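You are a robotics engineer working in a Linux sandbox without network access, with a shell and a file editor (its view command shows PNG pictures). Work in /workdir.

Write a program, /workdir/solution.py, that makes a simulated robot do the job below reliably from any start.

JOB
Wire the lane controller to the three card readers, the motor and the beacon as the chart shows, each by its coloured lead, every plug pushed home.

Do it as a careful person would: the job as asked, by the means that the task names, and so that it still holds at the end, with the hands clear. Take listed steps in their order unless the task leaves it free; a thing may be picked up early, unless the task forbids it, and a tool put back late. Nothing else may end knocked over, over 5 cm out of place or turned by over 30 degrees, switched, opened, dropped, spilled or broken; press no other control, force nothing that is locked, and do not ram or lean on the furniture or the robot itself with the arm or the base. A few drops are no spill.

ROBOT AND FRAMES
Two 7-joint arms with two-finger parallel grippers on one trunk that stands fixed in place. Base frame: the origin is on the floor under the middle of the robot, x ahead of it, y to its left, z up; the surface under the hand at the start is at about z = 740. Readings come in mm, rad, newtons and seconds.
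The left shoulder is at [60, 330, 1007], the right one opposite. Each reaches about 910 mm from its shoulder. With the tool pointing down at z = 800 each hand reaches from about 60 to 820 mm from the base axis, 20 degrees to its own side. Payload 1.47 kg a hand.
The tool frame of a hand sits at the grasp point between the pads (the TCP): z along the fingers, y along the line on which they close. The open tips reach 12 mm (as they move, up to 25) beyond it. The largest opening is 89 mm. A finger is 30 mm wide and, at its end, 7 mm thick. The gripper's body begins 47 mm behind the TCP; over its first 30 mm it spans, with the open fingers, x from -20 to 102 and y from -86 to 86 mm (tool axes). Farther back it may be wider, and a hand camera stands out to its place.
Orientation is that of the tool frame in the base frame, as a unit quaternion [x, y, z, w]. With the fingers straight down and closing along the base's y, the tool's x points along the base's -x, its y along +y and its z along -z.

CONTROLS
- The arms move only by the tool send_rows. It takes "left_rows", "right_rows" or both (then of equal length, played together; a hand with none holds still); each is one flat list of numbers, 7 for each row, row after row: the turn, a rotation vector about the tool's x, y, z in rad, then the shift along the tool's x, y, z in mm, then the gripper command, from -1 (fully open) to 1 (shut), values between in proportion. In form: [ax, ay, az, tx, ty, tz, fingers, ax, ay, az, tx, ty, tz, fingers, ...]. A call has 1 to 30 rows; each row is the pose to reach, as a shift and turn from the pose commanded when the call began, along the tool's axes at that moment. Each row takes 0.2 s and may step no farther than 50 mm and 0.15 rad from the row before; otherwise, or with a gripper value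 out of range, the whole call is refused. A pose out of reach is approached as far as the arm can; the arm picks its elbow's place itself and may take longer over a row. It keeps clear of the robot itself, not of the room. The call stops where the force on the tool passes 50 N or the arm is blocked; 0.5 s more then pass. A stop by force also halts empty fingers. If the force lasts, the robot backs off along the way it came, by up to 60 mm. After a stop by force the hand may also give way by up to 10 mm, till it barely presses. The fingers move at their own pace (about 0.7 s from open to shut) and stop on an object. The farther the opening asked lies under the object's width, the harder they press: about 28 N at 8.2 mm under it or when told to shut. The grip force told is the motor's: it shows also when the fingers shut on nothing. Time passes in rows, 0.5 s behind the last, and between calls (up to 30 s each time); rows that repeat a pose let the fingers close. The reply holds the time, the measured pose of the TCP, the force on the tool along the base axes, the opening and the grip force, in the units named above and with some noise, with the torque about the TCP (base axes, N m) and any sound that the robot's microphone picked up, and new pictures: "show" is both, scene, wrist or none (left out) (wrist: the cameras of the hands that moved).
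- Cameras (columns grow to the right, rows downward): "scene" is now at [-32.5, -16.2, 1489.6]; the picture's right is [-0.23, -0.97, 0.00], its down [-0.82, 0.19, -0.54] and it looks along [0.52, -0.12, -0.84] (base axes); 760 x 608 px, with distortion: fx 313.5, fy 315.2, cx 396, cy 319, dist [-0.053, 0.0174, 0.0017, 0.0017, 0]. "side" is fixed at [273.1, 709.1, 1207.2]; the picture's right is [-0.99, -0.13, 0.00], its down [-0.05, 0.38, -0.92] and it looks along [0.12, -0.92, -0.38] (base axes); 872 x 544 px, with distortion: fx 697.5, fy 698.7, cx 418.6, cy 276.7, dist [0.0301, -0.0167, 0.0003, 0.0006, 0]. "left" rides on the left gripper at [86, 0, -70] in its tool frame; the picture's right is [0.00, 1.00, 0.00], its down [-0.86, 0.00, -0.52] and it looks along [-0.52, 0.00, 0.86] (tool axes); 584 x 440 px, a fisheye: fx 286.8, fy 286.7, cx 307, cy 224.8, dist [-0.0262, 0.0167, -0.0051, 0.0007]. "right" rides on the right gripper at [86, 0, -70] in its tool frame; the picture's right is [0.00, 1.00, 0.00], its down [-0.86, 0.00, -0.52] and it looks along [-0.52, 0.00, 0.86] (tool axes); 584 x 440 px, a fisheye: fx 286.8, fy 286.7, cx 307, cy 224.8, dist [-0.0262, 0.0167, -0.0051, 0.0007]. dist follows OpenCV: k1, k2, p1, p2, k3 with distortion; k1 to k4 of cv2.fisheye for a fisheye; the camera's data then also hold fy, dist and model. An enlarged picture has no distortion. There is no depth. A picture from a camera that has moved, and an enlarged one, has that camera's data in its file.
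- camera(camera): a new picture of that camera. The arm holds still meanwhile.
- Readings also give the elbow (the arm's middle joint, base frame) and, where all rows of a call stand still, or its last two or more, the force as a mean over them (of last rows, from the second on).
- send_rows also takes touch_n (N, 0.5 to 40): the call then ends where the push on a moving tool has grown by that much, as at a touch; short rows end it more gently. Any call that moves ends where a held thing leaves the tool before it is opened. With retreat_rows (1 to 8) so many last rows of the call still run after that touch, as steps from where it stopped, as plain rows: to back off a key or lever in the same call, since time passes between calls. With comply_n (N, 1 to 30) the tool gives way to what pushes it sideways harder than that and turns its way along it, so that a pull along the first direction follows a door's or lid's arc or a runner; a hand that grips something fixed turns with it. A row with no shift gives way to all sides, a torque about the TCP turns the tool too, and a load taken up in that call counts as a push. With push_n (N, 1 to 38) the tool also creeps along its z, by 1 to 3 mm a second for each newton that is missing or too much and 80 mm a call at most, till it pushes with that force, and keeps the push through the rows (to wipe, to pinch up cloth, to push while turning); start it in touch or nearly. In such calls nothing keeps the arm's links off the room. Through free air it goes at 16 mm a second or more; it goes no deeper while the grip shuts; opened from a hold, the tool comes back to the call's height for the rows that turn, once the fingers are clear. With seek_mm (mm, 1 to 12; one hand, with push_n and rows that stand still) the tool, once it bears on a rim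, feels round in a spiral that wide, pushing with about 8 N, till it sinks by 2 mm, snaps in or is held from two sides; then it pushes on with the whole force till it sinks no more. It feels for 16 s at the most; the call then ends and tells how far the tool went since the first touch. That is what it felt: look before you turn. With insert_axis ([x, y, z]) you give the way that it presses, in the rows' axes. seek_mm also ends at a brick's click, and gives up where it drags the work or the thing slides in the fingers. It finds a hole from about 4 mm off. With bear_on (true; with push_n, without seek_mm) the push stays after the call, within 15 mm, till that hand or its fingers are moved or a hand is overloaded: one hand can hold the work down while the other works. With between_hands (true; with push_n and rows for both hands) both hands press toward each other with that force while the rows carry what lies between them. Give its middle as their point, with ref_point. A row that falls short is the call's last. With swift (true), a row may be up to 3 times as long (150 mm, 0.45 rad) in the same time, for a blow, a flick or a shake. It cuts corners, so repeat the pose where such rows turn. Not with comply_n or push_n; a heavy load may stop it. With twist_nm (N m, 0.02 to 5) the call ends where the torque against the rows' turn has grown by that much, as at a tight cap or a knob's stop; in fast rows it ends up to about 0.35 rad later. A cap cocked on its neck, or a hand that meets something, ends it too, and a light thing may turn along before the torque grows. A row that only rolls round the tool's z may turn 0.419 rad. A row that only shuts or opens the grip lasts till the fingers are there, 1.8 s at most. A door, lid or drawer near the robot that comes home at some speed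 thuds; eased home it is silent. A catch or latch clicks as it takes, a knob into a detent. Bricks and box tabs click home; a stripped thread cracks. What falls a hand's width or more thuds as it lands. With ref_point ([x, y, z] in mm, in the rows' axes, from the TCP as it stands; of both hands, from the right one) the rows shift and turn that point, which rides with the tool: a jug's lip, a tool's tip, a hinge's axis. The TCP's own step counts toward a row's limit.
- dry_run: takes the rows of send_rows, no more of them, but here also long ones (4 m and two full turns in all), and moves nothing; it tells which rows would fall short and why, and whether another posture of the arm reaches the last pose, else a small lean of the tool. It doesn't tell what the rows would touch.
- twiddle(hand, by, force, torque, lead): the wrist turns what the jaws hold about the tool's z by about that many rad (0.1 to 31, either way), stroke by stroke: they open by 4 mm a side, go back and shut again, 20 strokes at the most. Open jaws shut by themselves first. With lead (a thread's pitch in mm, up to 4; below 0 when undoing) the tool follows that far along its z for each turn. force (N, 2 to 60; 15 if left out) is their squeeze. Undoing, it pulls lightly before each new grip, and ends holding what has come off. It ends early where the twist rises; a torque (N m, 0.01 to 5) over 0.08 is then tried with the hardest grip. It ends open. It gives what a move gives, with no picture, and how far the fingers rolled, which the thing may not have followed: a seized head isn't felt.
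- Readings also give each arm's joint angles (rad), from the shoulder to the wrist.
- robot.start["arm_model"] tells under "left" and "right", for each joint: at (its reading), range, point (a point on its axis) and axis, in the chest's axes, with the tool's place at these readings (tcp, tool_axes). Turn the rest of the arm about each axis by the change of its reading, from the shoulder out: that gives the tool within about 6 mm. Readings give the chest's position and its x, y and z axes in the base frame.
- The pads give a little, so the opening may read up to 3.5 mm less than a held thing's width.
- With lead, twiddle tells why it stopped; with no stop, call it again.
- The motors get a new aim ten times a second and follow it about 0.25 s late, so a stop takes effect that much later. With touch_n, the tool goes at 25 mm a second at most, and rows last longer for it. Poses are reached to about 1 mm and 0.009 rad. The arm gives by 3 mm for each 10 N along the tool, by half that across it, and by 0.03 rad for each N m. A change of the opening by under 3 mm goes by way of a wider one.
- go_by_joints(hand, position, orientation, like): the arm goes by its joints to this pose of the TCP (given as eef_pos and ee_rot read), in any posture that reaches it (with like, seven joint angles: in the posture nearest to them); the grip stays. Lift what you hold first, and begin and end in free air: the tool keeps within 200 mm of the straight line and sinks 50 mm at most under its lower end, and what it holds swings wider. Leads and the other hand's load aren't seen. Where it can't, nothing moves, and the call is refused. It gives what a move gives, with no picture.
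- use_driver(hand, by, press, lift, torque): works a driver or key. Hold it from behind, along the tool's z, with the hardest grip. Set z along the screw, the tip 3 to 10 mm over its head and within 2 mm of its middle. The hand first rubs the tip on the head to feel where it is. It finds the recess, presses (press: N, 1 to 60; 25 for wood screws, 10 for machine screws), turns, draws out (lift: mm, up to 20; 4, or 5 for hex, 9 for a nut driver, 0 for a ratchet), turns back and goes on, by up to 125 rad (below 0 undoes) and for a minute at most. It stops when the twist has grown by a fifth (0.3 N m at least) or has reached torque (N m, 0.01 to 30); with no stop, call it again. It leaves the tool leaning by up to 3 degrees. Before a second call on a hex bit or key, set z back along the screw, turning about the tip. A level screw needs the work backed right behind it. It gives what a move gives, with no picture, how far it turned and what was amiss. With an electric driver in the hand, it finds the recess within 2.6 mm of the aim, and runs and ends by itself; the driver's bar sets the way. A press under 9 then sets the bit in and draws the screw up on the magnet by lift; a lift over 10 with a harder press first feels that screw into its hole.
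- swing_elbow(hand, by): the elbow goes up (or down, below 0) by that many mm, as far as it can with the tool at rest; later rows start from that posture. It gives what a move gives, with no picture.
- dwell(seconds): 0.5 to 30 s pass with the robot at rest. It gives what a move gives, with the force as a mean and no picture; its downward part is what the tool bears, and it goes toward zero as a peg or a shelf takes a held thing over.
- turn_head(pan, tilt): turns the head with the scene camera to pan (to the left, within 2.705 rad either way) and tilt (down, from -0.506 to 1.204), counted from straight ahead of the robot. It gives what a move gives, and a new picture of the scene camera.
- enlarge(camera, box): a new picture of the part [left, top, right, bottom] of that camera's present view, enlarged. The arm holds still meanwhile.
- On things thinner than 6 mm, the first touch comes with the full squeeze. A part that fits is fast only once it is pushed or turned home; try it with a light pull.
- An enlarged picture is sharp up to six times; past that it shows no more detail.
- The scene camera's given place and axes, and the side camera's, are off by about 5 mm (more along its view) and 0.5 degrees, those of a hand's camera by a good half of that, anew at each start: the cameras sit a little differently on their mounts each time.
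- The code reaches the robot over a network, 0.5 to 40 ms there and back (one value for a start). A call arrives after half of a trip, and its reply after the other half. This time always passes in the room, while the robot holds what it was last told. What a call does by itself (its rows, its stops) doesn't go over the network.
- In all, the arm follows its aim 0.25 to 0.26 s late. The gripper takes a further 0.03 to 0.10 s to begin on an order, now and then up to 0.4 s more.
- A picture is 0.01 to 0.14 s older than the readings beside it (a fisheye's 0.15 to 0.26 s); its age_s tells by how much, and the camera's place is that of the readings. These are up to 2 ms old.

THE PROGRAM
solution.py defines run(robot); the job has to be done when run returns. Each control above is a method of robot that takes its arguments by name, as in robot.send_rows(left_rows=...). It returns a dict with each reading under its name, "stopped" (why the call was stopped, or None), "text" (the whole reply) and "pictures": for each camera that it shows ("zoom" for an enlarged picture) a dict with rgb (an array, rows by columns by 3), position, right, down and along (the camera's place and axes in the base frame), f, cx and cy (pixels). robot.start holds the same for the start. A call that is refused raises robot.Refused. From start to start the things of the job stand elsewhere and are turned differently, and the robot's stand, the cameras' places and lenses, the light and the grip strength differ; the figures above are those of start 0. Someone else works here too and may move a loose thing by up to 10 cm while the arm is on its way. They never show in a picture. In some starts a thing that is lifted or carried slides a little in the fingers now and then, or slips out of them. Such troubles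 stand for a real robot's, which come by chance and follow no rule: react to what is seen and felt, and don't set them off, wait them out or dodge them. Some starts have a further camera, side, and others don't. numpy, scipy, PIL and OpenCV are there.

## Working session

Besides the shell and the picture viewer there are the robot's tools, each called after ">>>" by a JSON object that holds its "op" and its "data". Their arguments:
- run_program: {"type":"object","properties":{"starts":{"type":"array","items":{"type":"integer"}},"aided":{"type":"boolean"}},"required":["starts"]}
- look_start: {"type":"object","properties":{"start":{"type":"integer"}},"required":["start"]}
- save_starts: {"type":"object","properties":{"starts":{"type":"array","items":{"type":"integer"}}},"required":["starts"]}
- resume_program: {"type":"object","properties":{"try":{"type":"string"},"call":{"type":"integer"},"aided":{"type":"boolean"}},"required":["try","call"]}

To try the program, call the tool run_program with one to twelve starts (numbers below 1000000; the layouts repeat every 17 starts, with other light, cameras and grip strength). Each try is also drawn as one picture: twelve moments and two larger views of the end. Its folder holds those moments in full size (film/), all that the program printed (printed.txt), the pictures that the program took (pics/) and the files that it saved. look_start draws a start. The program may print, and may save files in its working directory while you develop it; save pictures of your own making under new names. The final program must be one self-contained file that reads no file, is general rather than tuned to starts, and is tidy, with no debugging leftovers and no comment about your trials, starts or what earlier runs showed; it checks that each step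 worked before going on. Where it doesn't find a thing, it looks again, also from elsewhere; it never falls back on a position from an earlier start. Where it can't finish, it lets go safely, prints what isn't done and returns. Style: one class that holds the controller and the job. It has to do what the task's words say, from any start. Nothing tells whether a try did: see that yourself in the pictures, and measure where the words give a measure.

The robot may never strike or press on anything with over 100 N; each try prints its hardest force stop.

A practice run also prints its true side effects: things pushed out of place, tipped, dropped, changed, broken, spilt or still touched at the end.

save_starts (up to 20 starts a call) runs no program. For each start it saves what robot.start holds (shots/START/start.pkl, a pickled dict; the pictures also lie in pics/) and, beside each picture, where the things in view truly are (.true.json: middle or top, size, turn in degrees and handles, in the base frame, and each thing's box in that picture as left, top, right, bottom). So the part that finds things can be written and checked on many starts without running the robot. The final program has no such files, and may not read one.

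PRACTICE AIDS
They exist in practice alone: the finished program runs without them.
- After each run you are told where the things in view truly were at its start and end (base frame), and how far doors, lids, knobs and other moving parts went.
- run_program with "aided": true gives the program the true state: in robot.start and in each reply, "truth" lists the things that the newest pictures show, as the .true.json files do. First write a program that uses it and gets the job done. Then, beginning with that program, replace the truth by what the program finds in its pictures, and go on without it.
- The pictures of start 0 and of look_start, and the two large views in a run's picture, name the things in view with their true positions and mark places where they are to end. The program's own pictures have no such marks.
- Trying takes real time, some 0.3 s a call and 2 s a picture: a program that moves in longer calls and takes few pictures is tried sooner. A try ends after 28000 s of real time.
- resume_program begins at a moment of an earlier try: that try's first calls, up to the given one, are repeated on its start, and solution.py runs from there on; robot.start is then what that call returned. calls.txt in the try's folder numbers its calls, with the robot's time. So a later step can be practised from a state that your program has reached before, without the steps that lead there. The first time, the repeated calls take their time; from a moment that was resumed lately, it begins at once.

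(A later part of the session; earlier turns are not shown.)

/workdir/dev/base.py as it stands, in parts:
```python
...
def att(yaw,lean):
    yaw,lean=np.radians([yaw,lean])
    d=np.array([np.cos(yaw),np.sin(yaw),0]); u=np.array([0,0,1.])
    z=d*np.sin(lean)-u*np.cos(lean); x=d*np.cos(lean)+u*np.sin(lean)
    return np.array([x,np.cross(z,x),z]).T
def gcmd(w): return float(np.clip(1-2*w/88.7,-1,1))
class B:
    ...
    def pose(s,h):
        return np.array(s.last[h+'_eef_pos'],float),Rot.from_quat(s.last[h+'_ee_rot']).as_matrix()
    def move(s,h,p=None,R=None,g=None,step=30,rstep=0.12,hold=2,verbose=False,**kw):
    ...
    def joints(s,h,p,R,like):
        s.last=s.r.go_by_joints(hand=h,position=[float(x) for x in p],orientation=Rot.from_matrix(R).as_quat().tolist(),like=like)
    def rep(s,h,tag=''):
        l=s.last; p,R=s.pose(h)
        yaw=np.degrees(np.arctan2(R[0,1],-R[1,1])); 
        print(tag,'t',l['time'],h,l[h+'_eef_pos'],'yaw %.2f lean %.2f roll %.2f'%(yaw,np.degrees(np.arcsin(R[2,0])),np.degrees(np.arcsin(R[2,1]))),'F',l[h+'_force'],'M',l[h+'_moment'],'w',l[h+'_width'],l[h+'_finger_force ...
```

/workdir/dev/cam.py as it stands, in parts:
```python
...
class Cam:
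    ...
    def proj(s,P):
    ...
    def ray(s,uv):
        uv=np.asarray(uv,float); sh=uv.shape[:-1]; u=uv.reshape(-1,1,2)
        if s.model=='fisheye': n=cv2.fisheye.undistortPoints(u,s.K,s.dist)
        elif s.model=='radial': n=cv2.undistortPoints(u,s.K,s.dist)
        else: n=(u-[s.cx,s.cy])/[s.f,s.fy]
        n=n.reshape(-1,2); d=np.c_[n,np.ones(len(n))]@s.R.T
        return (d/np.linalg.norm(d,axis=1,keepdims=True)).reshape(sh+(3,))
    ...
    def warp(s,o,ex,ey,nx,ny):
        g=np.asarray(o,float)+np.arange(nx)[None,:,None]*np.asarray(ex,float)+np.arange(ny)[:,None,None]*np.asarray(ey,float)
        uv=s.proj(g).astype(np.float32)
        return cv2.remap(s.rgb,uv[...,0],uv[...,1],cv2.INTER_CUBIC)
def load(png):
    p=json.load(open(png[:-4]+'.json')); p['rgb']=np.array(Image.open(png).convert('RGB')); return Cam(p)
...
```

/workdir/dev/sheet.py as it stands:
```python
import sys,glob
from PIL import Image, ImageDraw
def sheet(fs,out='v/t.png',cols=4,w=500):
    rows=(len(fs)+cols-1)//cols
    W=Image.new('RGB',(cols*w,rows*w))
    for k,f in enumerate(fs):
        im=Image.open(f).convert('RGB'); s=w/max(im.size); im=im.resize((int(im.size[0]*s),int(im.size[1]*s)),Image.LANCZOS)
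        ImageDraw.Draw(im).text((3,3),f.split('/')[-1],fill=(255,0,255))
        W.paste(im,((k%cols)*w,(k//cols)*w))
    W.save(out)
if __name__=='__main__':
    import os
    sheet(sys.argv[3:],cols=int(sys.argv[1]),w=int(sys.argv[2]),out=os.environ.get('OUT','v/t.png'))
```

>>> {"op": "resume_program", "data": {"try": "004_start0", "call": 18, "aided": true}}

```text
start 0: the program ran to its end; ended at 59 s after 27 calls; force stops 0; side effects: wire yellow a is still touched; picture: runs/005_start0/film.png
truly, at the start (base frame, mm): yellow lead middle [485.0, 57.0, 743.0]; yellow plug middle [472.0, -81.0, 747.0], turned -177.0 degrees; yellow plug middle [512.0, -79.0, 747.0], turned -177.0 degrees; green lead middle [318.0, -9.0, 747.0]; green plug middle [281.0, -141.0, 747.0], turned 172.0 degrees; green plug middle [320.0, -147.0, 747.0], turned 172.0 degrees; blue lead middle [317.0, 145.0, 743.0]; blue plug middle [359.0, -6.0, 747.0], turned -157.0 degrees; blue plug middle [396.0, 10.0, 747.0], turned -157.0 degrees; red lead middle [338.0, -366.0, 743.0]; red plug middle [328.0, -229.0, 747.0], turned -4.0 degrees; red plug middle [368.0, -232.0, 747.0], turned -4.0 degrees; orange lead middle [397.0, -296.0, 743.0]; orange plug middle [420.0, -158.0, 747.0], turned -37.0 degrees; orange plug middle [452.0, -182.0, 747.0], turned -37.0 degrees
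truly, at the end (base frame, mm): yellow lead middle [437.0, 32.0, 750.0]; yellow plug middle [539.0, -28.0, 782.0], turned -90.0 degrees; yellow plug middle [512.0, -79.0, 747.0], turned -161.0 degrees; green lead middle [318.0, -9.0, 747.0]; green plug middle [281.0, -141.0, 747.0], turned 172.0 degrees; green plug middle [320.0, -147.0, 747.0], turned 172.0 degrees; blue lead middle [317.0, 145.0, 743.0]; blue plug middle [359.0, -6.0, 747.0], turned -157.0 degrees; blue plug middle [396.0, 10.0, 747.0], turned -157.0 degrees; red lead middle [338.0, -366.0, 743.0]; red plug middle [328.0, -229.0, 747.0], turned -4.0 degrees; red plug middle [368.0, -232.0, 747.0], turned -4.0 degrees; orange lead middle [397.0, -296.0, 743.0]; orange plug middle [420.0, -158.0, 747.0], turned -37.0 degrees; orange plug middle [452.0, -182.0, 747.0], turned -37.0 degrees


2 t 42.0 left [544.2, -28.6, 802.5] yaw 0.37 lean 11.48 roll -1.35 F [-11.7, 4.4, 3.4] M [0.1, 0.12, 0.05] w 16.0 28.7 [0.958, 0.583, -0.318, 1.819, 0.04, 0.627, 0.675] None

3 t 43.3 left [544.2, -28.6, 802.4] yaw 0.37 lean 11.59 roll -1.34 F [-10.6, 3.9, 2.9] M [0.02, 0.09, 0.06] w 16.0 27.9 [0.96, 0.581, -0.318, 1.822, 0.04, 0.623, 0.677] None

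4 t 44.6 left [544.1, -28.6, 802.4] yaw 0.36 lean 11.71 roll -1.23 F [-7.8, 2.0, 1.1] M [0.04, 0.06, 0.04] w 16.0 27.8 [0.96, 0.579, -0.318, 1.824, 0.04, 0.62, 0.677] None

5 t 46.0 left [544.0, -28.5, 802.3] yaw 0.23 lean 11.93 roll -1.13 F [-3.6, 0.4, -1.1] M [0.04, 0.06, 0.01] w 16.0 27.7 [0.96, 0.578, -0.318, 1.829, 0.038, 0.613, 0.677] None

6 t 47.3 left [544.0, -28.4, 802.3] yaw 0.34 lean 12.06 roll -1.00 F [-0.1, -0.2, -2.6] M [0.0, 0.05, -0.02] w 16.0 28.2 [0.962, 0.576, -0.319, 1.834, 0.038, 0.606, 0.679] None

7 t 48.6 left [543.9, -28.4, 802.2] yaw 0.34 lean 12.06 roll -1.00 F [2.3, -1.3, -4.0] M [-0.04, 0.06, -0.05] w 16.0 28.0 [0.963, 0.574, -0.319, 1.838, 0.037, 0.602, 0.679] None

8 t 50.0 left [543.8, -28.3, 802.2] yaw 0.33 lean 12.29 roll -0.89 F [5.9, -2.2, -6.0] M [0.0, 0.0, -0.08] w 16.0 28.2 [0.965, 0.572, -0.321, 1.841, 0.037, 0.597, 0.682] None

9 t 51.3 left [543.1, -28.3, 802.0] yaw 0.33 lean 12.40 roll -0.89 F [7.4, -2.3, -5.7] M [-0.01, 0.02, -0.11] w 16.0 27.9 [0.967, 0.571, -0.321, 1.845, 0.035, 0.593, 0.682] None

10 t 52.6 left [542.3, -27.8, 801.9] yaw 0.44 lean 12.40 roll -0.87 F [7.1, -1.7, -6.5] M [-0.06, 0.0, -0.08] w 16.0 28.4 [0.969, 0.569, -0.323, 1.85, 0.033, 0.592, 0.686] None

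11 t 54.0 left [540.8, -27.9, 801.9] yaw 0.44 lean 12.29 roll -0.87 F [8.6, -2.5, -8.1] M [-0.08, 0.07, -0.13] w 16.0 27.9 [0.97, 0.565, -0.323, 1.854, 0.033, 0.593, 0.686] None

12 t 55.3 left [535.6, -28.1, 802.4] yaw 0.34 lean 12.06 roll -1.00 F [3.3, -0.7, -4.6] M [-0.01, 0.11, -0.06] w 16.0 27.8 [0.976, 0.557, -0.323, 1.866, 0.031, 0.595, 0.691] None

13 t 56.7 left [533.2, -28.5, 802.3] yaw 0.46 lean 12.06 roll -1.10 F [-0.2, 0.0, -3.4] M [0.01, 0.1, 0.01] w 16.0 28.2 [0.981, 0.553, -0.323, 1.871, 0.03, 0.595, 0.698] None

      heard: pop
14 t 58.0 left [531.3, -28.1, 803.4] yaw 0.46 lean 12.18 roll -1.10 F [-0.2, 0.3, 0.0] M [-0.02, -0.02, -0.01] w 16.0 27.7 [0.986, 0.546, -0.326, 1.881, 0.024, 0.59, 0.703] None

15 t 59.3 left [530.0, -28.5, 804.1] yaw 0.46 lean 12.18 roll -1.10 F [-0.7, -0.2, 0.5] M [-0.01, -0.02, 0.0] w 16.0 27.7 [0.99, 0.543, -0.328, 1.883, 0.023, 0.592, 0.705] None
```

```bash
cd /workdir; grep -v '^$' runs/005_start0/printed.txt | cut -c1-420 | head -24;  python3 dev/sheet.py 3 600 $(ls runs/005_start0/pics/*zoom.png | tail -2)
```

```text
 t 25.0 left [516.2, -29.2, 802.2] yaw 0.01 lean 14.70 roll -0.11 F [0.1, 0.2, -0.3] M [0.01, 0.03, -0.03] w 16.0 28.3 [1.047, 0.506, -0.361, 1.976, -0.003, 0.499, 0.749] None
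[{'name': 'yellow lead', 'centre': [437.0, 38.0, 750.0], 'corners': [[373.0, 114.0, 742.0], [504.0, -57.0, 747.0], [504.0, -57.0, 747.0], [400.0, 129.0, 742.0]], 'top_z': 781.0}, {'name': 'yellow plug', 'centre': [526.0, -29.0, 780.0], 'size': [16.0, 14.0, 51.0], 'yaw': -90.0, 'tilt': 90, 'foot_top_z': [773.0, 787.0]}, {'name': 'yellow plug', 'centre': [512.0, -79.0, 747.0], 'size': [16.0, 14.0, 51.0], 'yaw': -161.0,
 t 26.4 left [527.7, -28.4, 802.0] yaw 0.01 lean 14.70 roll -0.11 F [0.4, -0.1, 0.1] M [-0.04, 0.0, 0.0] w 16.0 28.5 [1.023, 0.527, -0.353, 1.941, 0.007, 0.51, 0.726] None
 t 29.8 left [543.0, -28.3, 803.4] yaw 0.35 lean 12.29 roll -1.12 F [-1.5, -0.1, 0.8] M [-0.01, -0.07, -0.04] w 16.0 28.0 [0.969, 0.572, -0.325, 1.84, 0.037, 0.602, 0.682] stopped in row 15 (left hand): it sank and bears again, or is held from two sides; the commanded pose is now the measured one
      the left tool went since the first touch: [9.5, -0.4, 1.1] 
      heard: snap 
      stopped in row 15 (left hand): it sank and bears again, or is held from two sides; the commanded pose is now the measured one
[{'name': 'yellow lead', 'centre': [444.0, 34.0, 751.0], 'corners': [[368.0, 98.0, 742.0], [504.0, -57.0, 747.0], [529.0, -28.0, 782.0], [393.0, 117.0, 742.0]], 'top_z': 782.0}, {'name': 'yellow plug', 'centre': [552.0, -28.0, 781.0], 'size': [16.0, 14.0, 51.0], 'yaw': -90.0, 'tilt': 87, 'foot_top_z': [773.0, 789.0]}, {'name': 'yellow plug', 'centre': [512.0, -79.0, 747.0], 'size': [16.0, 14.0, 51.0], 'yaw': -161.0, 
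0 t 31.2 left [543.1, -28.3, 803.4] yaw 0.35 lean 12.06 roll -1.12 F [-4.6, 1.1, 1.1] M [-0.01, -0.08, 0.02] w 16.0 28.2 [0.967, 0.572, -0.323, 1.836, 0.037, 0.607, 0.681] None
1 t 32.5 left [543.2, -28.4, 803.5] yaw 0.36 lean 11.94 roll -1.23 F [-7.9, 3.0, 3.0] M [0.1, -0.01, 0.03] w 16.0 27.5 [0.965, 0.576, -0.321, 1.831, 0.038, 0.614, 0.679] None
2 t 33.9 left [543.2, -28.4, 803.6] yaw 0.36 lean 11.82 roll -1.23 F [-12.3, 2.6, 4.3] M [0.06, 0.03, 0.07] w 16.0 28.2 [0.963, 0.576, -0.319, 1.829, 0.038, 0.618, 0.677] None
3 t 35.2 left [543.3, -28.5, 803.6] yaw 0.37 lean 11.59 roll -1.34 F [-15.4, 5.8, 5.4] M [0.08, 0.04, 0.09] w 16.0 28.0 [0.962, 0.578, -0.319, 1.824, 0.04, 0.623, 0.677] None
4 t 36.5 left [543.4, -28.5, 803.6] yaw 0.25 lean 11.36 roll -1.36 F [-19.1, 5.0, 6.6] M [0.12, 0.11, 0.09] w 16.0 27.3 [0.958, 0.579, -0.318, 1.819, 0.04, 0.63, 0.674] None
5 t 37.9 left [544.3, -28.8, 802.7] yaw 0.40 lean 11.14 roll -1.69 F [-20.7, 7.6, 8.2] M [0.12, 0.19, 0.14] w 16.0 28.0 [0.955, 0.586, -0.316, 1.808, 0.044, 0.641, 0.674] None
[{'name': 'yellow lead', 'centre': [443.0, 33.0, 751.0], 'corners': [[368.0, 98.0, 742.0], [504.0, -57.0, 747.0], [529.0, -28.0, 781.0], [393.0, 117.0, 742.0]], 'top_z': 782.0}, {'name': 'yellow plug', 'centre': [553.0, -28.0, 780.0], 'size': [16.0, 14.0, 51.0], 'yaw': -90.0, 'tilt': 89, 'foot_top_z': [773.0, 788.0]}, {'name': 'yellow plug', 'centre': [512.0, -79.0, 747.0], 'size': [16.0, 14.0, 51.0], 'yaw': -161.0, 
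0 t 39.3 left [544.3, -28.7, 802.6] yaw 0.27 lean 11.25 roll -1.59 F [-18.6, 5.3, 5.1] M [0.12, 0.17, 0.12] w 16.0 28.2 [0.956, 0.585, -0.316, 1.812, 0.042, 0.635, 0.674] None
1 t 40.6 left [544.2, -28.6, 802.5] yaw 0.26 lean 11.36 roll -1.47 F [-16.2, 4.7, 5.0] M [0.14, 0.17, 0.1] w 16.0 27.4 [0.956, 0.585, -0.316, 1.815, 0.042, 0.63, 0.674] None
2 t 42.0 left [544.2, -28.6, 802.5] yaw 0.37 lean 11.48 roll -1.35 F [-11.7, 4.4, 3.4] M [0.1, 0.12, 0.05] w 16.0 28.7 [0.958, 0.583, -0.318, 1.819, 0.04, 0.627, 0.675] None
3 t 43.3 left [544.2, -28.6, 802.4] yaw 0.37 lean 11.59 roll -1.34 F [-10.6, 3.9, 2.9] M [0.02, 0.09, 0.06] w 16.0 27.9 [0.96, 0.581, -0.318, 1.822, 0.04, 0.623, 0.677] None
4 t 44.6 left [544.1, -28.6, 802.4] yaw 0.36 lean 11.71 roll -1.23 F [-7.8, 2.0, 1.1] M [0.04, 0.06, 0.04] w 16.0 27.8 [0.96, 0.579, -0.318, 1.824, 0.04, 0.62, 0.677] None
5 t 46.0 left [544.0, -28.5, 802.3] yaw 0.23 lean 11.93 roll -1.13 F [-3.6, 0.4, -1.1] M [0.04, 0.06, 0.01] w 16.0 27.7 [0.96, 0.578, -0.318, 1.829, 0.038, 0.613, 0.677] None
6 t 47.3 left [544.0, -28.4, 802.3] yaw 0.34 lean 12.06 roll -1.00 F [-0.1, -0.2, -2.6] M [0.0, 0.05, -0.02] w 16.0 28.2 [0.962, 0.576, -0.319, 1.834, 0.038, 0.606, 0.679] None
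7 t 48.6 left [543.9, -28.4, 802.2] yaw 0.34 lean 12.06 roll -1.00 F [2.3, -1.3, -4.0] M [-0.04, 0.06, -0.05] w 16.0 28.0 [0.963, 0.574, -0.319, 1.838, 0.037, 0.602, 0.679] None
8 t 50.0 left [543.8, -28.3, 802.2] yaw 0.33 lean 12.29 roll -0.89 F [5.9, -2.2, -6.0] M [0.0, 0.0, -0.08] w 16.0 28.2 [0.965, 0.572, -0.321, 1.841, 0.037, 0.597, 0.682] None
```

View /workdir/v/t.png

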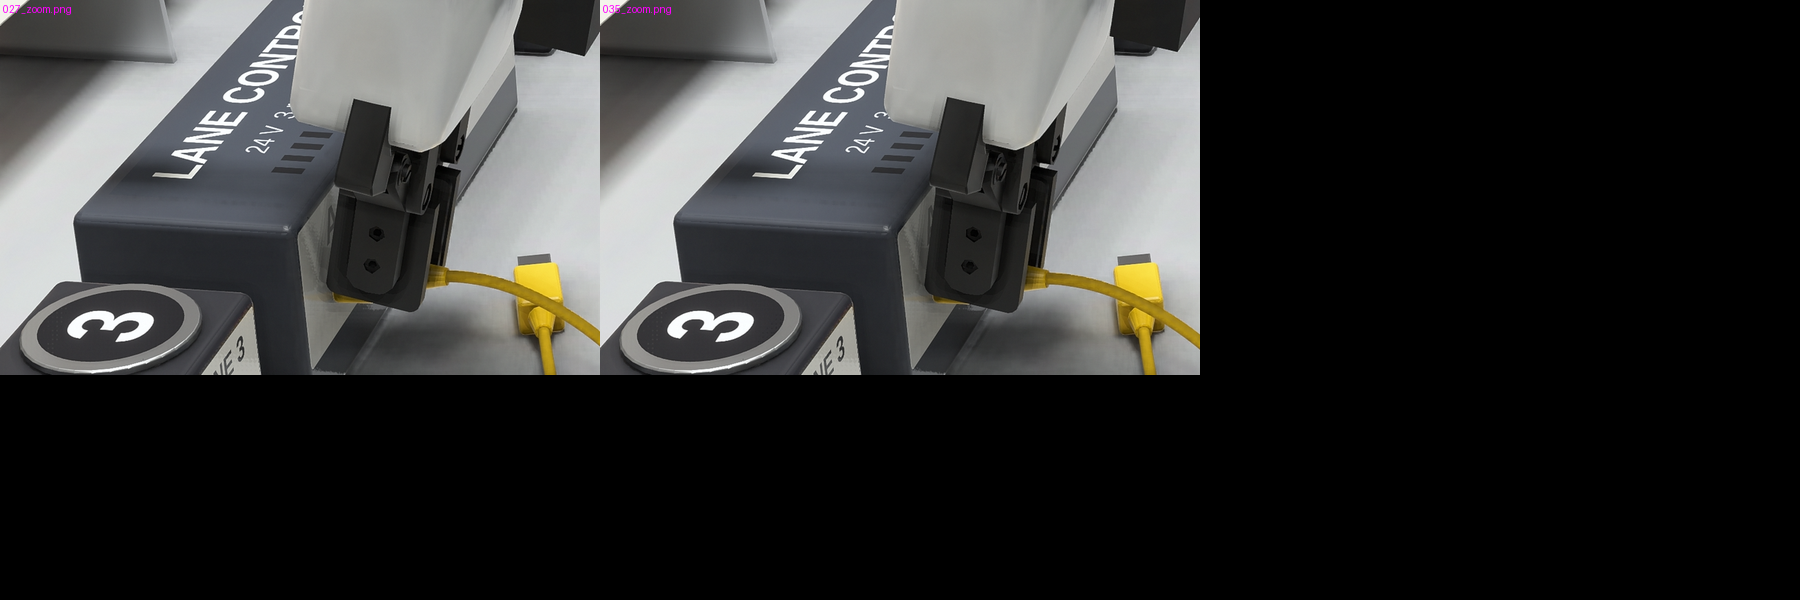

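```bash
cd /workdir; cat dev/base.py > solution.py; cat >> solution.py <<'EOF'
def run(robot):
    b=B(robot)
    b.joints('left',[450,200,950],att(-90,0),[0.3,0,0,2.3,0,0.6,-1.2]); b.rep('left')
    b.joints('right',[450,-200,930],att(90,85),[0,0,0,2.3,-1.5,1,0]); b.rep('right')
    def shot():
        c=robot.camera(camera='right')['pictures']['right']
        q=np.array([c['right'],c['down'],c['along']])@(b.pose('left')[0]+[0,0,60]-c['position'])
        r=np.hypot(q[0],q[1]); t=np.arctan2(r,q[2]); u,v=c['cx']+c['f']*t*q[0]/r,c['cy']+c['f']*t*q[1]/r
        robot.enlarge(camera='right',box=[int(u-70),max(0,int(v-70)),int(u+70),int(v+70)]); b.rep('left')
    for w in (28,14):
        b.move('left',g=gcmd(w),hold=5); shot()
    b.move('left',R=att(0,0),g=gcmd(28),hold=5); shot()
    b.move('left',p=[450,200,900],hold=5); shot()
    robot.dwell(seconds=30);robot.dwell(seconds=30)
EOF
```

```text
(no output)
```

>>> {"op": "run_program", "data": {"starts": [0]}}

```text
start 0: the program ran to its end; ended at 76 s after 16 calls; force stops 0; side effects: none; picture: runs/006_start0/film.png
truly, at the start (base frame, mm): yellow lead middle [485.0, 57.0, 743.0]; yellow plug middle [472.0, -81.0, 747.0], turned -177.0 degrees; yellow plug middle [512.0, -79.0, 747.0], turned -177.0 degrees; green lead middle [318.0, -9.0, 747.0]; green plug middle [281.0, -141.0, 747.0], turned 172.0 degrees; green plug middle [320.0, -147.0, 747.0], turned 172.0 degrees; blue lead middle [317.0, 145.0, 743.0]; blue plug middle [359.0, -6.0, 747.0], turned -157.0 degrees; blue plug middle [396.0, 10.0, 747.0], turned -157.0 degrees; red lead middle [338.0, -366.0, 743.0]; red plug middle [328.0, -229.0, 747.0], turned -4.0 degrees; red plug middle [368.0, -232.0, 747.0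], turned -4.0 degrees; orange lead middle [397.0, -296.0, 743.0]; orange plug middle [420.0, -158.0, 747.0], turned -37.0 degrees; orange plug middle [452.0, -182.0, 747.0], turned -37.0 degrees
truly, at the end (base frame, mm): yellow lead middle [485.0, 57.0, 743.0]; yellow plug middle [472.0, -81.0, 747.0], turned -177.0 degrees; yellow plug middle [512.0, -79.0, 747.0], turned -177.0 degrees; green lead middle [318.0, -9.0, 747.0]; green plug middle [281.0, -141.0, 747.0], turned 172.0 degrees; green plug middle [320.0, -147.0, 747.0], turned 172.0 degrees; blue lead middle [317.0, 145.0, 743.0]; blue plug middle [359.0, -6.0, 747.0], turned -157.0 degrees; blue plug middle [396.0, 10.0, 747.0], turned -157.0 degrees; red lead middle [338.0, -366.0, 743.0]; red plug middle [328.0, -229.0, 747.0], turned -4.0 degrees; red plug middle [368.0, -232.0, 747.0], turned -4.0 degrees; orange lead middle [397.0, -296.0, 743.0]; orange plug middle [420.0, -158.0, 747.0], turned -37.0 degrees; orange plug middle [452.0, -182.0, 747.0], turned -37.0 degrees
 t 2.7 left [450.6, 200.3, 950.1] yaw -89.92 lean 0.08 roll 0.24 F [0.1, 0.2, -0.1] M [0.02, -0.01, -0.01] w 88.7 0.0 [0.302, -0.169, 0.016, 2.274, 0.007, 1.04, -1.255] None
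 t 4.5 right [450.3, -200.2, 930.1] yaw 90.00 lean 85.18 roll -0.11 F [-0.1, -0.5, -0.4] M [0.01, 0.04, 0.02] w 88.7 0.1 [1.443, -1.634, -1.728, 2.45, -0.229, 0.808, -1.56] None
 t 6.6 left [450.5, 200.0, 950.1] yaw -90.16 lean 0.00 roll 0.16 F [-0.1, 0.3, 0.4] M [0.0, 0.0, 0.04] w 27.8 0.0 [0.302, -0.169, 0.017, 2.274, 0.005, 1.04, -1.255] None
 t 8.7 left [450.5, 200.0, 950.1] yaw -90.16 lean 0.00 roll 0.16 F [-0.8, 0.3, 0.1] M [0.01, -0.01, 0.02] w 13.6 0.1 [0.302, -0.169, 0.017, 2.274, 0.005, 1.04, -1.255] None
 t 13.1 left [449.4, 199.9, 950.1] yaw 0.00 lean 0.23 roll -0.11 F [-0.4, -1.1, 0.2] M [0.01, 0.01, 0.04] w 27.6 0.0 [0.176, -0.18, 0.141, 2.283, 0.026, 1.033, 0.302] None
 t 15.1 left [448.6, 199.9, 900.3] yaw 0.00 lean 0.23 roll -0.11 F [-0.3, -0.8, -0.7] M [-0.01, 0.02, 0.0] w 27.6 0.1 [0.175, -0.113, 0.147, 2.37, 0.017, 0.881, 0.311] None
```

```bash
cd /workdir; python3 -c "
import sys,glob; sys.path.insert(0,'dev')
from cam import *
def grid(c,o,ex,ey,nx,ny,ia,ib,ref,step=10):
    im=c.warp(o,ex,ey,nx,ny).copy(); im=(255*(im/255.)**.6).astype(np.uint8); o=np.array(o,float)-ref
    for v in range(-1000,1400,step):
        u=(v-o[ia])/ex[ia]
        if 0<=u<nx: cv2.line(im,(int(u),0),(int(u),ny),(255,0,255),1); cv2.putText(im,str(v),(int(u),ny-3),0,.35,(0,0,255))
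        u=(v-o[ib])/ey[ib]
        if 0<=u<ny: cv2.line(im,(0,int(u)),(nx,int(u)),(255,0,255),1); cv2.putText(im,str(v),(0,int(u)),0,.35,(0,0,255))
    return im
d=sorted(glob.glob('runs/*'))[-1]
fs=sorted(glob.glob(d+'/pics/*zoom.png'))
ims=[grid(load(f),[350,200,z+160],[.3,0,0],[0,0,-.3],720,660,0,2,[450,200,z]) for f,z in zip(fs,(950,950,950,900))]
Image.fromarray(np.vstack([np.hstack(ims[:2]),np.hstack(ims[2:])])).save('v/t.png')
"
```

```text
(no output)
```

View /workdir/v/t.png

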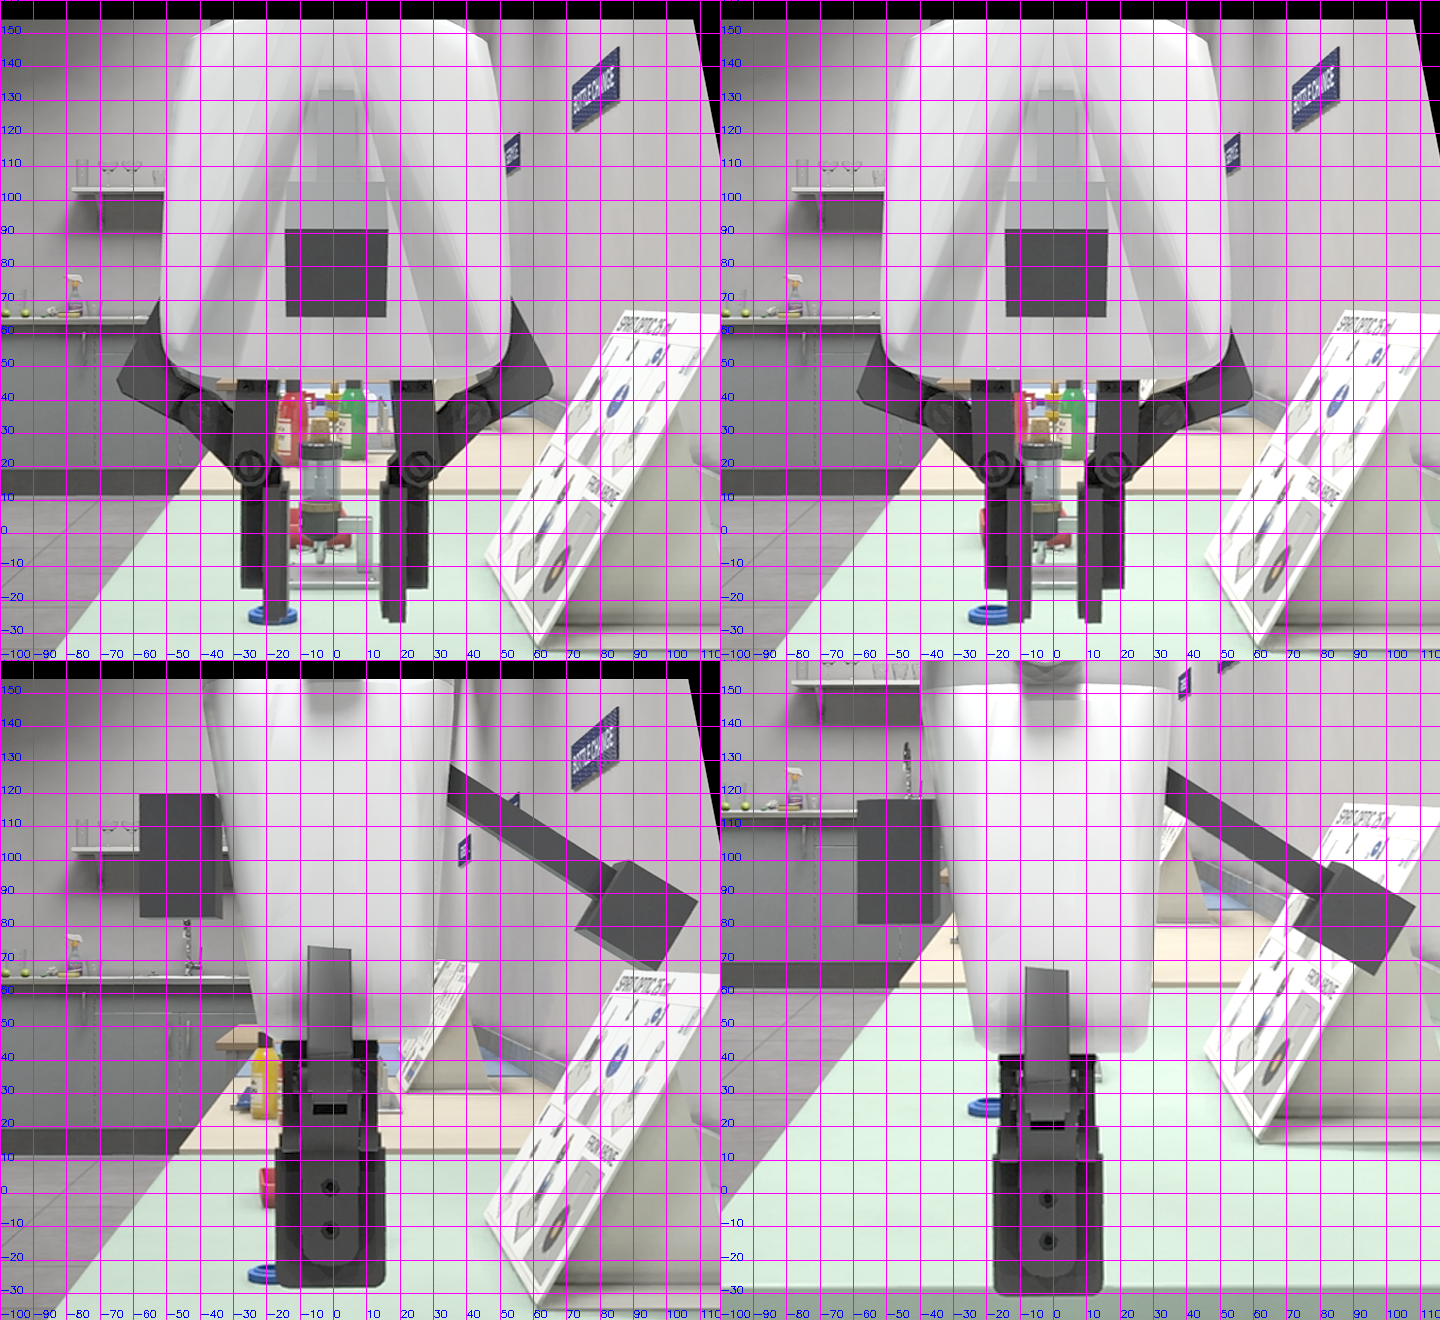

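>>> {"op": "save_starts", "data": {"starts": [17,18,19,20,21,22,23,24,25,26,27,28,29,30,31,32,33,34,35,36]}}

```text
shots/17: start.pkl, pics/000_scene.true.json, pics/000_right.true.json, pics/000_left.true.json, pics/000_side.true.json
shots/18: start.pkl, pics/000_scene.true.json, pics/000_right.true.json, pics/000_left.true.json, pics/000_side.true.json
shots/19: start.pkl, pics/000_scene.true.json, pics/000_right.true.json, pics/000_left.true.json, pics/000_side.true.json
shots/20: start.pkl, pics/000_scene.true.json, pics/000_right.true.json, pics/000_left.true.json, pics/000_side.true.json
shots/21: start.pkl, pics/000_scene.true.json, pics/000_right.true.json, pics/000_left.true.json, pics/000_side.true.json
shots/22: start.pkl, pics/000_scene.true.json, pics/000_right.true.json, pics/000_left.true.json, pics/000_side.true.json
shots/23: start.pkl, pics/000_scene.true.json, pics/000_right.true.json, pics/000_left.true.json, pics/000_side.true.json
shots/24: start.pkl, pics/000_scene.true.json, pics/000_right.true.json, pics/000_left.true.json, pics/000_side.true.json
shots/25: start.pkl, pics/000_scene.true.json, pics/000_right.true.json, pics/000_left.true.json, pics/000_side.true.json
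shots/26: start.pkl, pics/000_scene.true.json, pics/000_right.true.json, pics/000_left.true.json, pics/000_side.true.json
shots/27: start.pkl, pics/000_scene.true.json, pics/000_right.true.json, pics/000_left.true.json, pics/000_side.true.json
shots/28: start.pkl, pics/000_scene.true.json, pics/000_right.true.json, pics/000_left.true.json, pics/000_side.true.json
shots/29: start.pkl, pics/000_scene.true.json, pics/000_right.true.json, pics/000_left.true.json, pics/000_side.true.json
shots/30: start.pkl, pics/000_scene.true.json, pics/000_right.true.json, pics/000_left.true.json, pics/000_side.true.json
shots/31: start.pkl, pics/000_scene.true.json, pics/000_right.true.json, pics/000_left.true.json, pics/000_side.true.json
shots/32: start.pkl, pics/000_scene.true.json, pics/000_right.true.json, pics/000_left.true.json, pics/000_side.true.json
shots/33: start.pkl, pics/000_scene.true.json, pics/000_right.true.json, pics/000_left.true.json, pics/000_side.true.json
shots/34: start.pkl, pics/000_scene.true.json, pics/000_right.true.json, pics/000_left.true.json, pics/000_side.true.json
shots/35: start.pkl, pics/000_scene.true.json, pics/000_right.true.json, pics/000_left.true.json, pics/000_side.true.json
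shots/36: start.pkl, pics/000_scene.true.json, pics/000_right.true.json, pics/000_left.true.json, pics/000_side.true.json
```

```bash
cd /workdir; python3 dev/sheet.py 3 660 shots/10/pics/000_scene.png shots/2/pics/000_scene.png shots/7/pics/000_scene.png shots/10/pics/000_side.png shots/10/pics/000_right.png shots/27/pics/000_left.png; grep -o '"name": "blue plug[^}]*' shots/10/pics/000_scene.true.json shots/27/pics/000_scene.true.json
```

```text
shots/10/pics/000_scene.true.json:"name": "blue plug", "centre": [514.0, 185.0, 748.0], "size": [16.0, 14.0, 51.0], "yaw": -120.0, "tilt": 90, "foot_top_z": [740.0, 756.0], "box": [362, 310, 379, 316]
shots/10/pics/000_scene.true.json:"name": "blue plug", "centre": [555.0, 198.0, 748.0], "size": [16.0, 14.0, 51.0], "yaw": -114.0, "tilt": 90, "foot_top_z": [740.0, 756.0], "box": [362, 299, 378, 306]
shots/27/pics/000_scene.true.json:"name": "blue plug", "centre": [514.0, 185.0, 748.0], "size": [16.0, 14.0, 51.0], "yaw": -120.0, "tilt": 90, "foot_top_z": [740.0, 756.0], "box": [350, 319, 373, 327]
shots/27/pics/000_scene.true.json:"name": "blue plug", "centre": [555.0, 198.0, 748.0], "size": [16.0, 14.0, 51.0], "yaw": -114.0, "tilt": 90, "foot_top_z": [740.0, 756.0], "box": [349, 304, 371, 313]
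```

View /workdir/v/t.png

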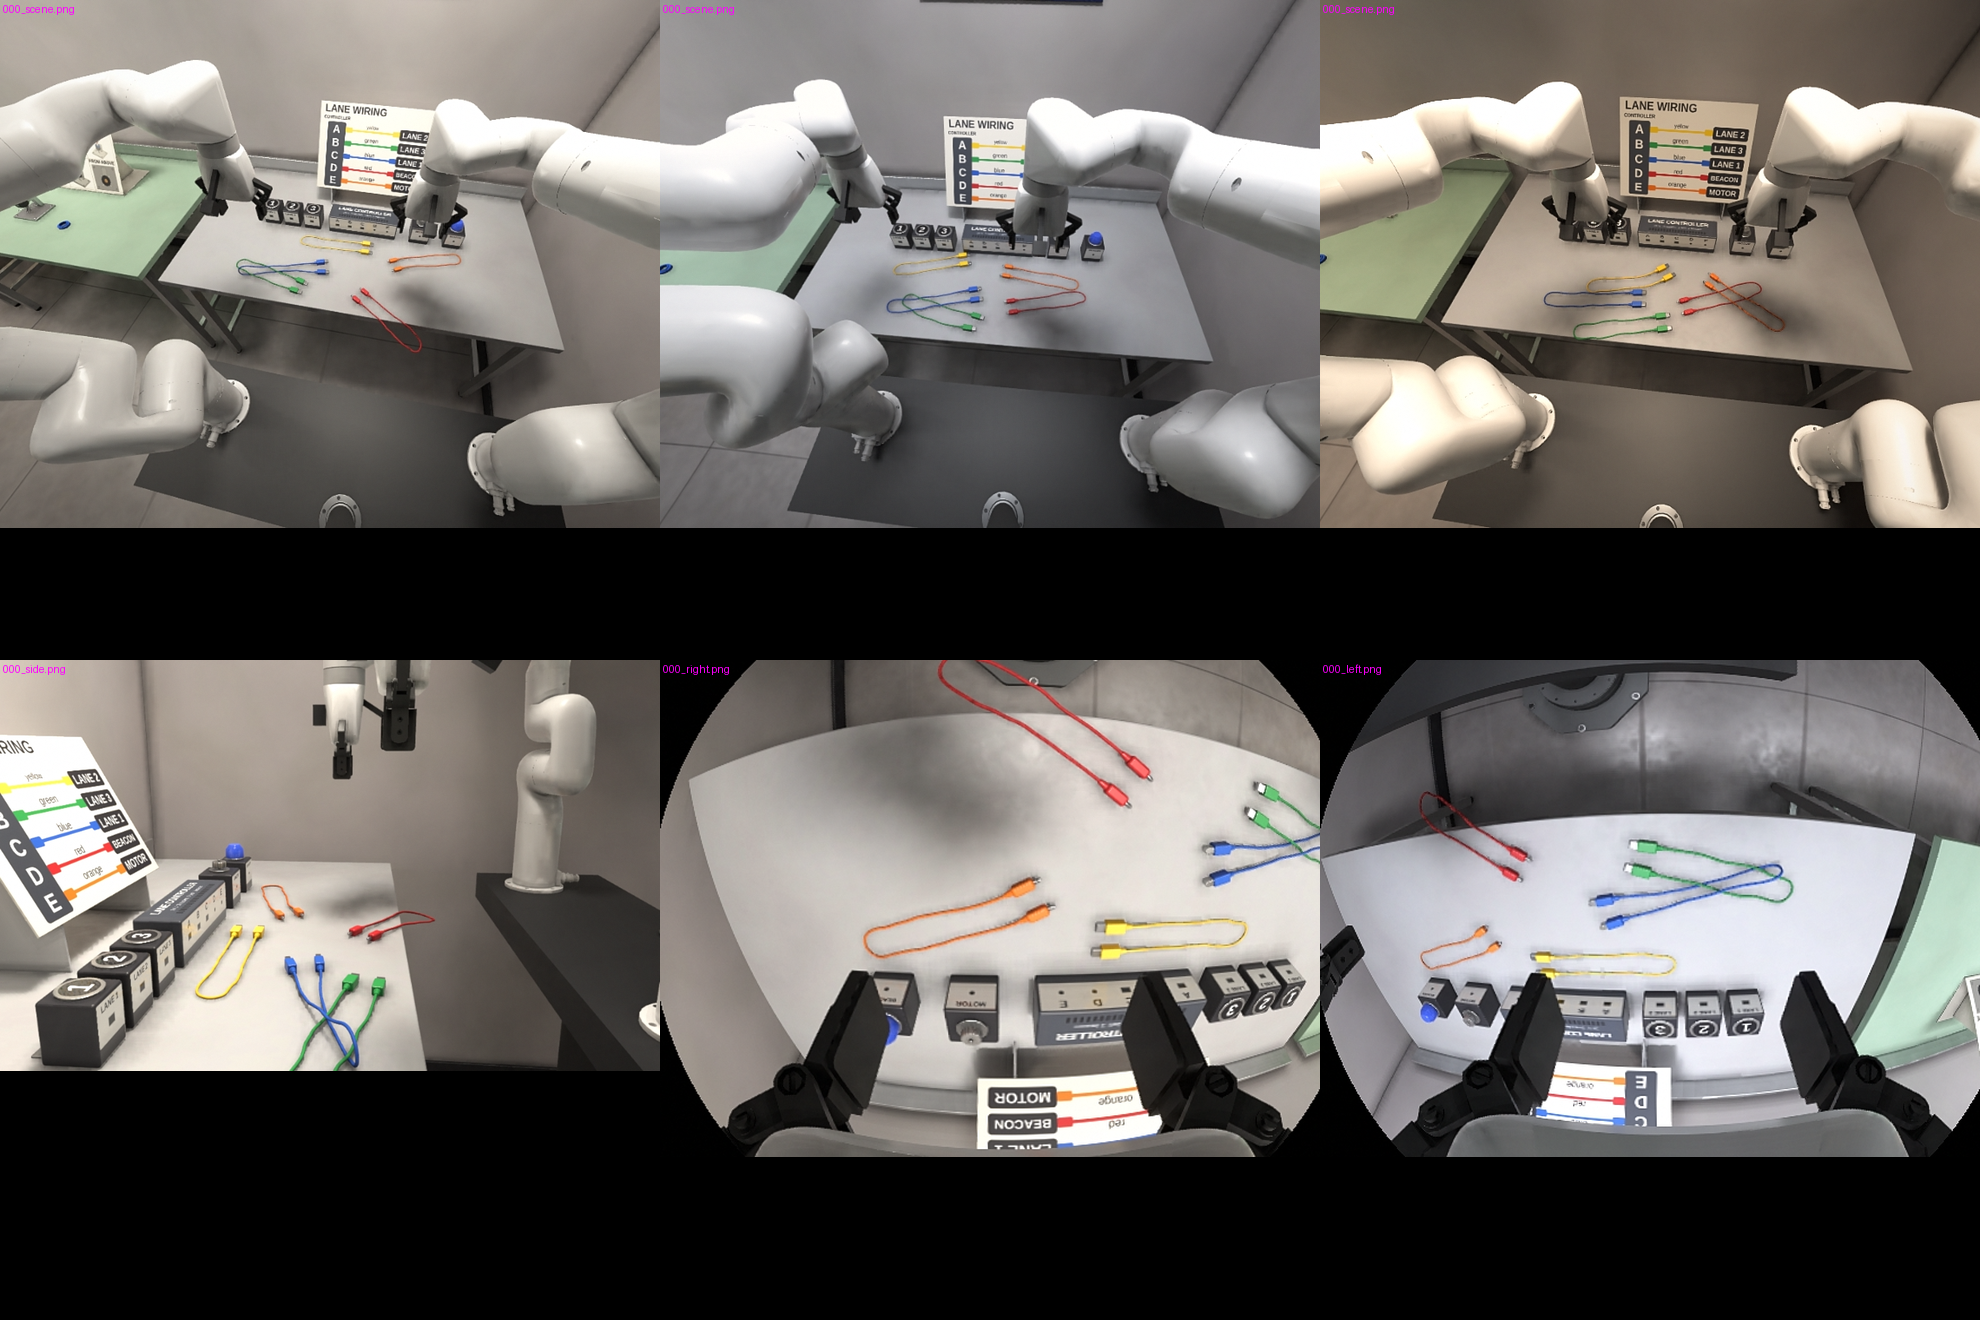

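```bash
cd /workdir; cat runs/002_start0/pics/026_zoom.json; echo; cat runs/002_start0/pics/025_scene.json; echo; python3 -c "
import sys,glob; sys.path.insert(0,'dev')
from cam import *
print(Image.open('runs/002_start0/pics/026_zoom.png').size)
for a,b in (('002_start0/pics/025_scene','002_start0/pics/026_zoom'),('003_start0/pics/005_left','003_start0/pics/006_zoom'),('003_start0/pics/027_right','003_start0/pics/028_zoom'),('003_start0/pics/051_left','003_start0/pics/052_zoom'),('002_start0/pics/003_right','002_start0/pics/004_zoom')):
    A=load(f'runs/{a}.png'); Z=load(f'runs/{b}.png')
    h,w=Z.rgb.shape[:2]
    g=np.stack(np.meshgrid(np.arange(w),np.arange(h)),-1).astype(float)
    uv=A.proj(Z.pos+Z.ray(g)*100).astype(np.float32)
    W=cv2.remap(A.rgb,uv[...,0],uv[...,1],cv2.INTER_CUBIC).mean(2).astype(np.float32); z=cv2.GaussianBlur(Z.rgb.mean(2).astype(np.float32),(0,0),Z.f/A.f*.6)
    M=np.eye(2,3,dtype=np.float32); cc,M=cv2.findTransformECC(z,W,M,cv2.MOTION_AFFINE)
    print(Z.f/A.f,cc,(M@[w/2,h/2,1]-[w/2,h/2]).round(2),M[:,:2].round(4).ravel())
for i in range(37):
    d=pickle.load(open(f'shots/{i}/start.pkl','rb'))['pictures']
    print(i,[(k,p['rgb'].shape[:2],round(p['f']),round(p['cx']),round(p['cy'])) for k,p in d.items()]) if i%6==0 else 0
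"
```

```text
{"position": [-32.6, -16.2, 1489.6], "right": [-0.2273, -0.9738, 0.0], "down": [-0.8212, 0.1917, -0.5375], "along": [0.5235, -0.1222, -0.8432], "f": 1143.8, "cx": 479.8, "cy": 821.5, "age_s": 0.032}
{"position": [-32.5, -16.2, 1489.6], "right": [-0.2273, -0.9738, 0.0], "down": [-0.8212, 0.1917, -0.5375], "along": [0.5234, -0.1222, -0.8433], "f": 313.5, "cx": 396.0, "cy": 319.0, "fy": 315.2, "dist": [-0.053, 0.0174, 0.0017, 0.0017, 0], "model": "radial", "age_s": 0.039}
(760, 607)
3.6484848484848484 0.9921246959465371 [-1.39 -2.03] [9.999e-01 1.000e-04 1.000e-04 9.996e-01]
1.2977684797768478 0.8268167246333156 [-0.8   0.03] [ 1.001e+00  2.000e-04 -2.000e-03  9.935e-01]
1.2977684797768478 0.6613625367057077 [-0.61 -0.45] [ 1.000e+00  0.000e+00 -9.000e-04  9.937e-01]
4.712343096234309 0.9841382833491267 [-2.51 -0.64] [0.9937 0.0012 0.0033 0.9995]
2.3828451882845187 0.9829183843806805 [-0.46 -0.42] [ 0.9996  0.0016 -0.0027  1.001 ]
0 [('scene', (608, 760), 314, 396, 319), ('right', (440, 584), 287, 307, 225), ('left', (440, 584), 287, 307, 225), ('side', (544, 872), 698, 419, 277)]
6 [('scene', (608, 760), 382, 396, 319), ('right', (440, 584), 287, 307, 225), ('left', (440, 584), 287, 307, 225), ('side', (544, 872), 711, 419, 277)]
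12 [('scene', (608, 760), 380, 396, 319), ('right', (440, 584), 287, 307, 225), ('left', (440, 584), 287, 307, 225), ('side', (544, 872), 737, 419, 277)]
18 [('scene', (608, 760), 351, 396, 319), ('right', (440, 584), 287, 307, 225), ('left', (440, 584), 287, 307, 225), ('side', (544, 872), 743, 419, 277)]
24 [('scene', (608, 760), 378, 396, 319), ('right', (440, 584), 287, 307, 225), ('left', (440, 584), 287, 307, 225), ('side', (544, 872), 743, 419, 277)]
30 [('scene', (608, 760), 416, 396, 319), ('right', (440, 584), 287, 307, 225), ('left', (440, 584), 287, 307, 225), ('side', (544, 872), 724, 419, 277)]
36 [('scene', (608, 760), 384, 396, 319), ('right', (440, 584), 287, 307, 225), ('left', (440, 584), 287, 307, 225), ('side', (544, 872), 715, 419, 277)]
```

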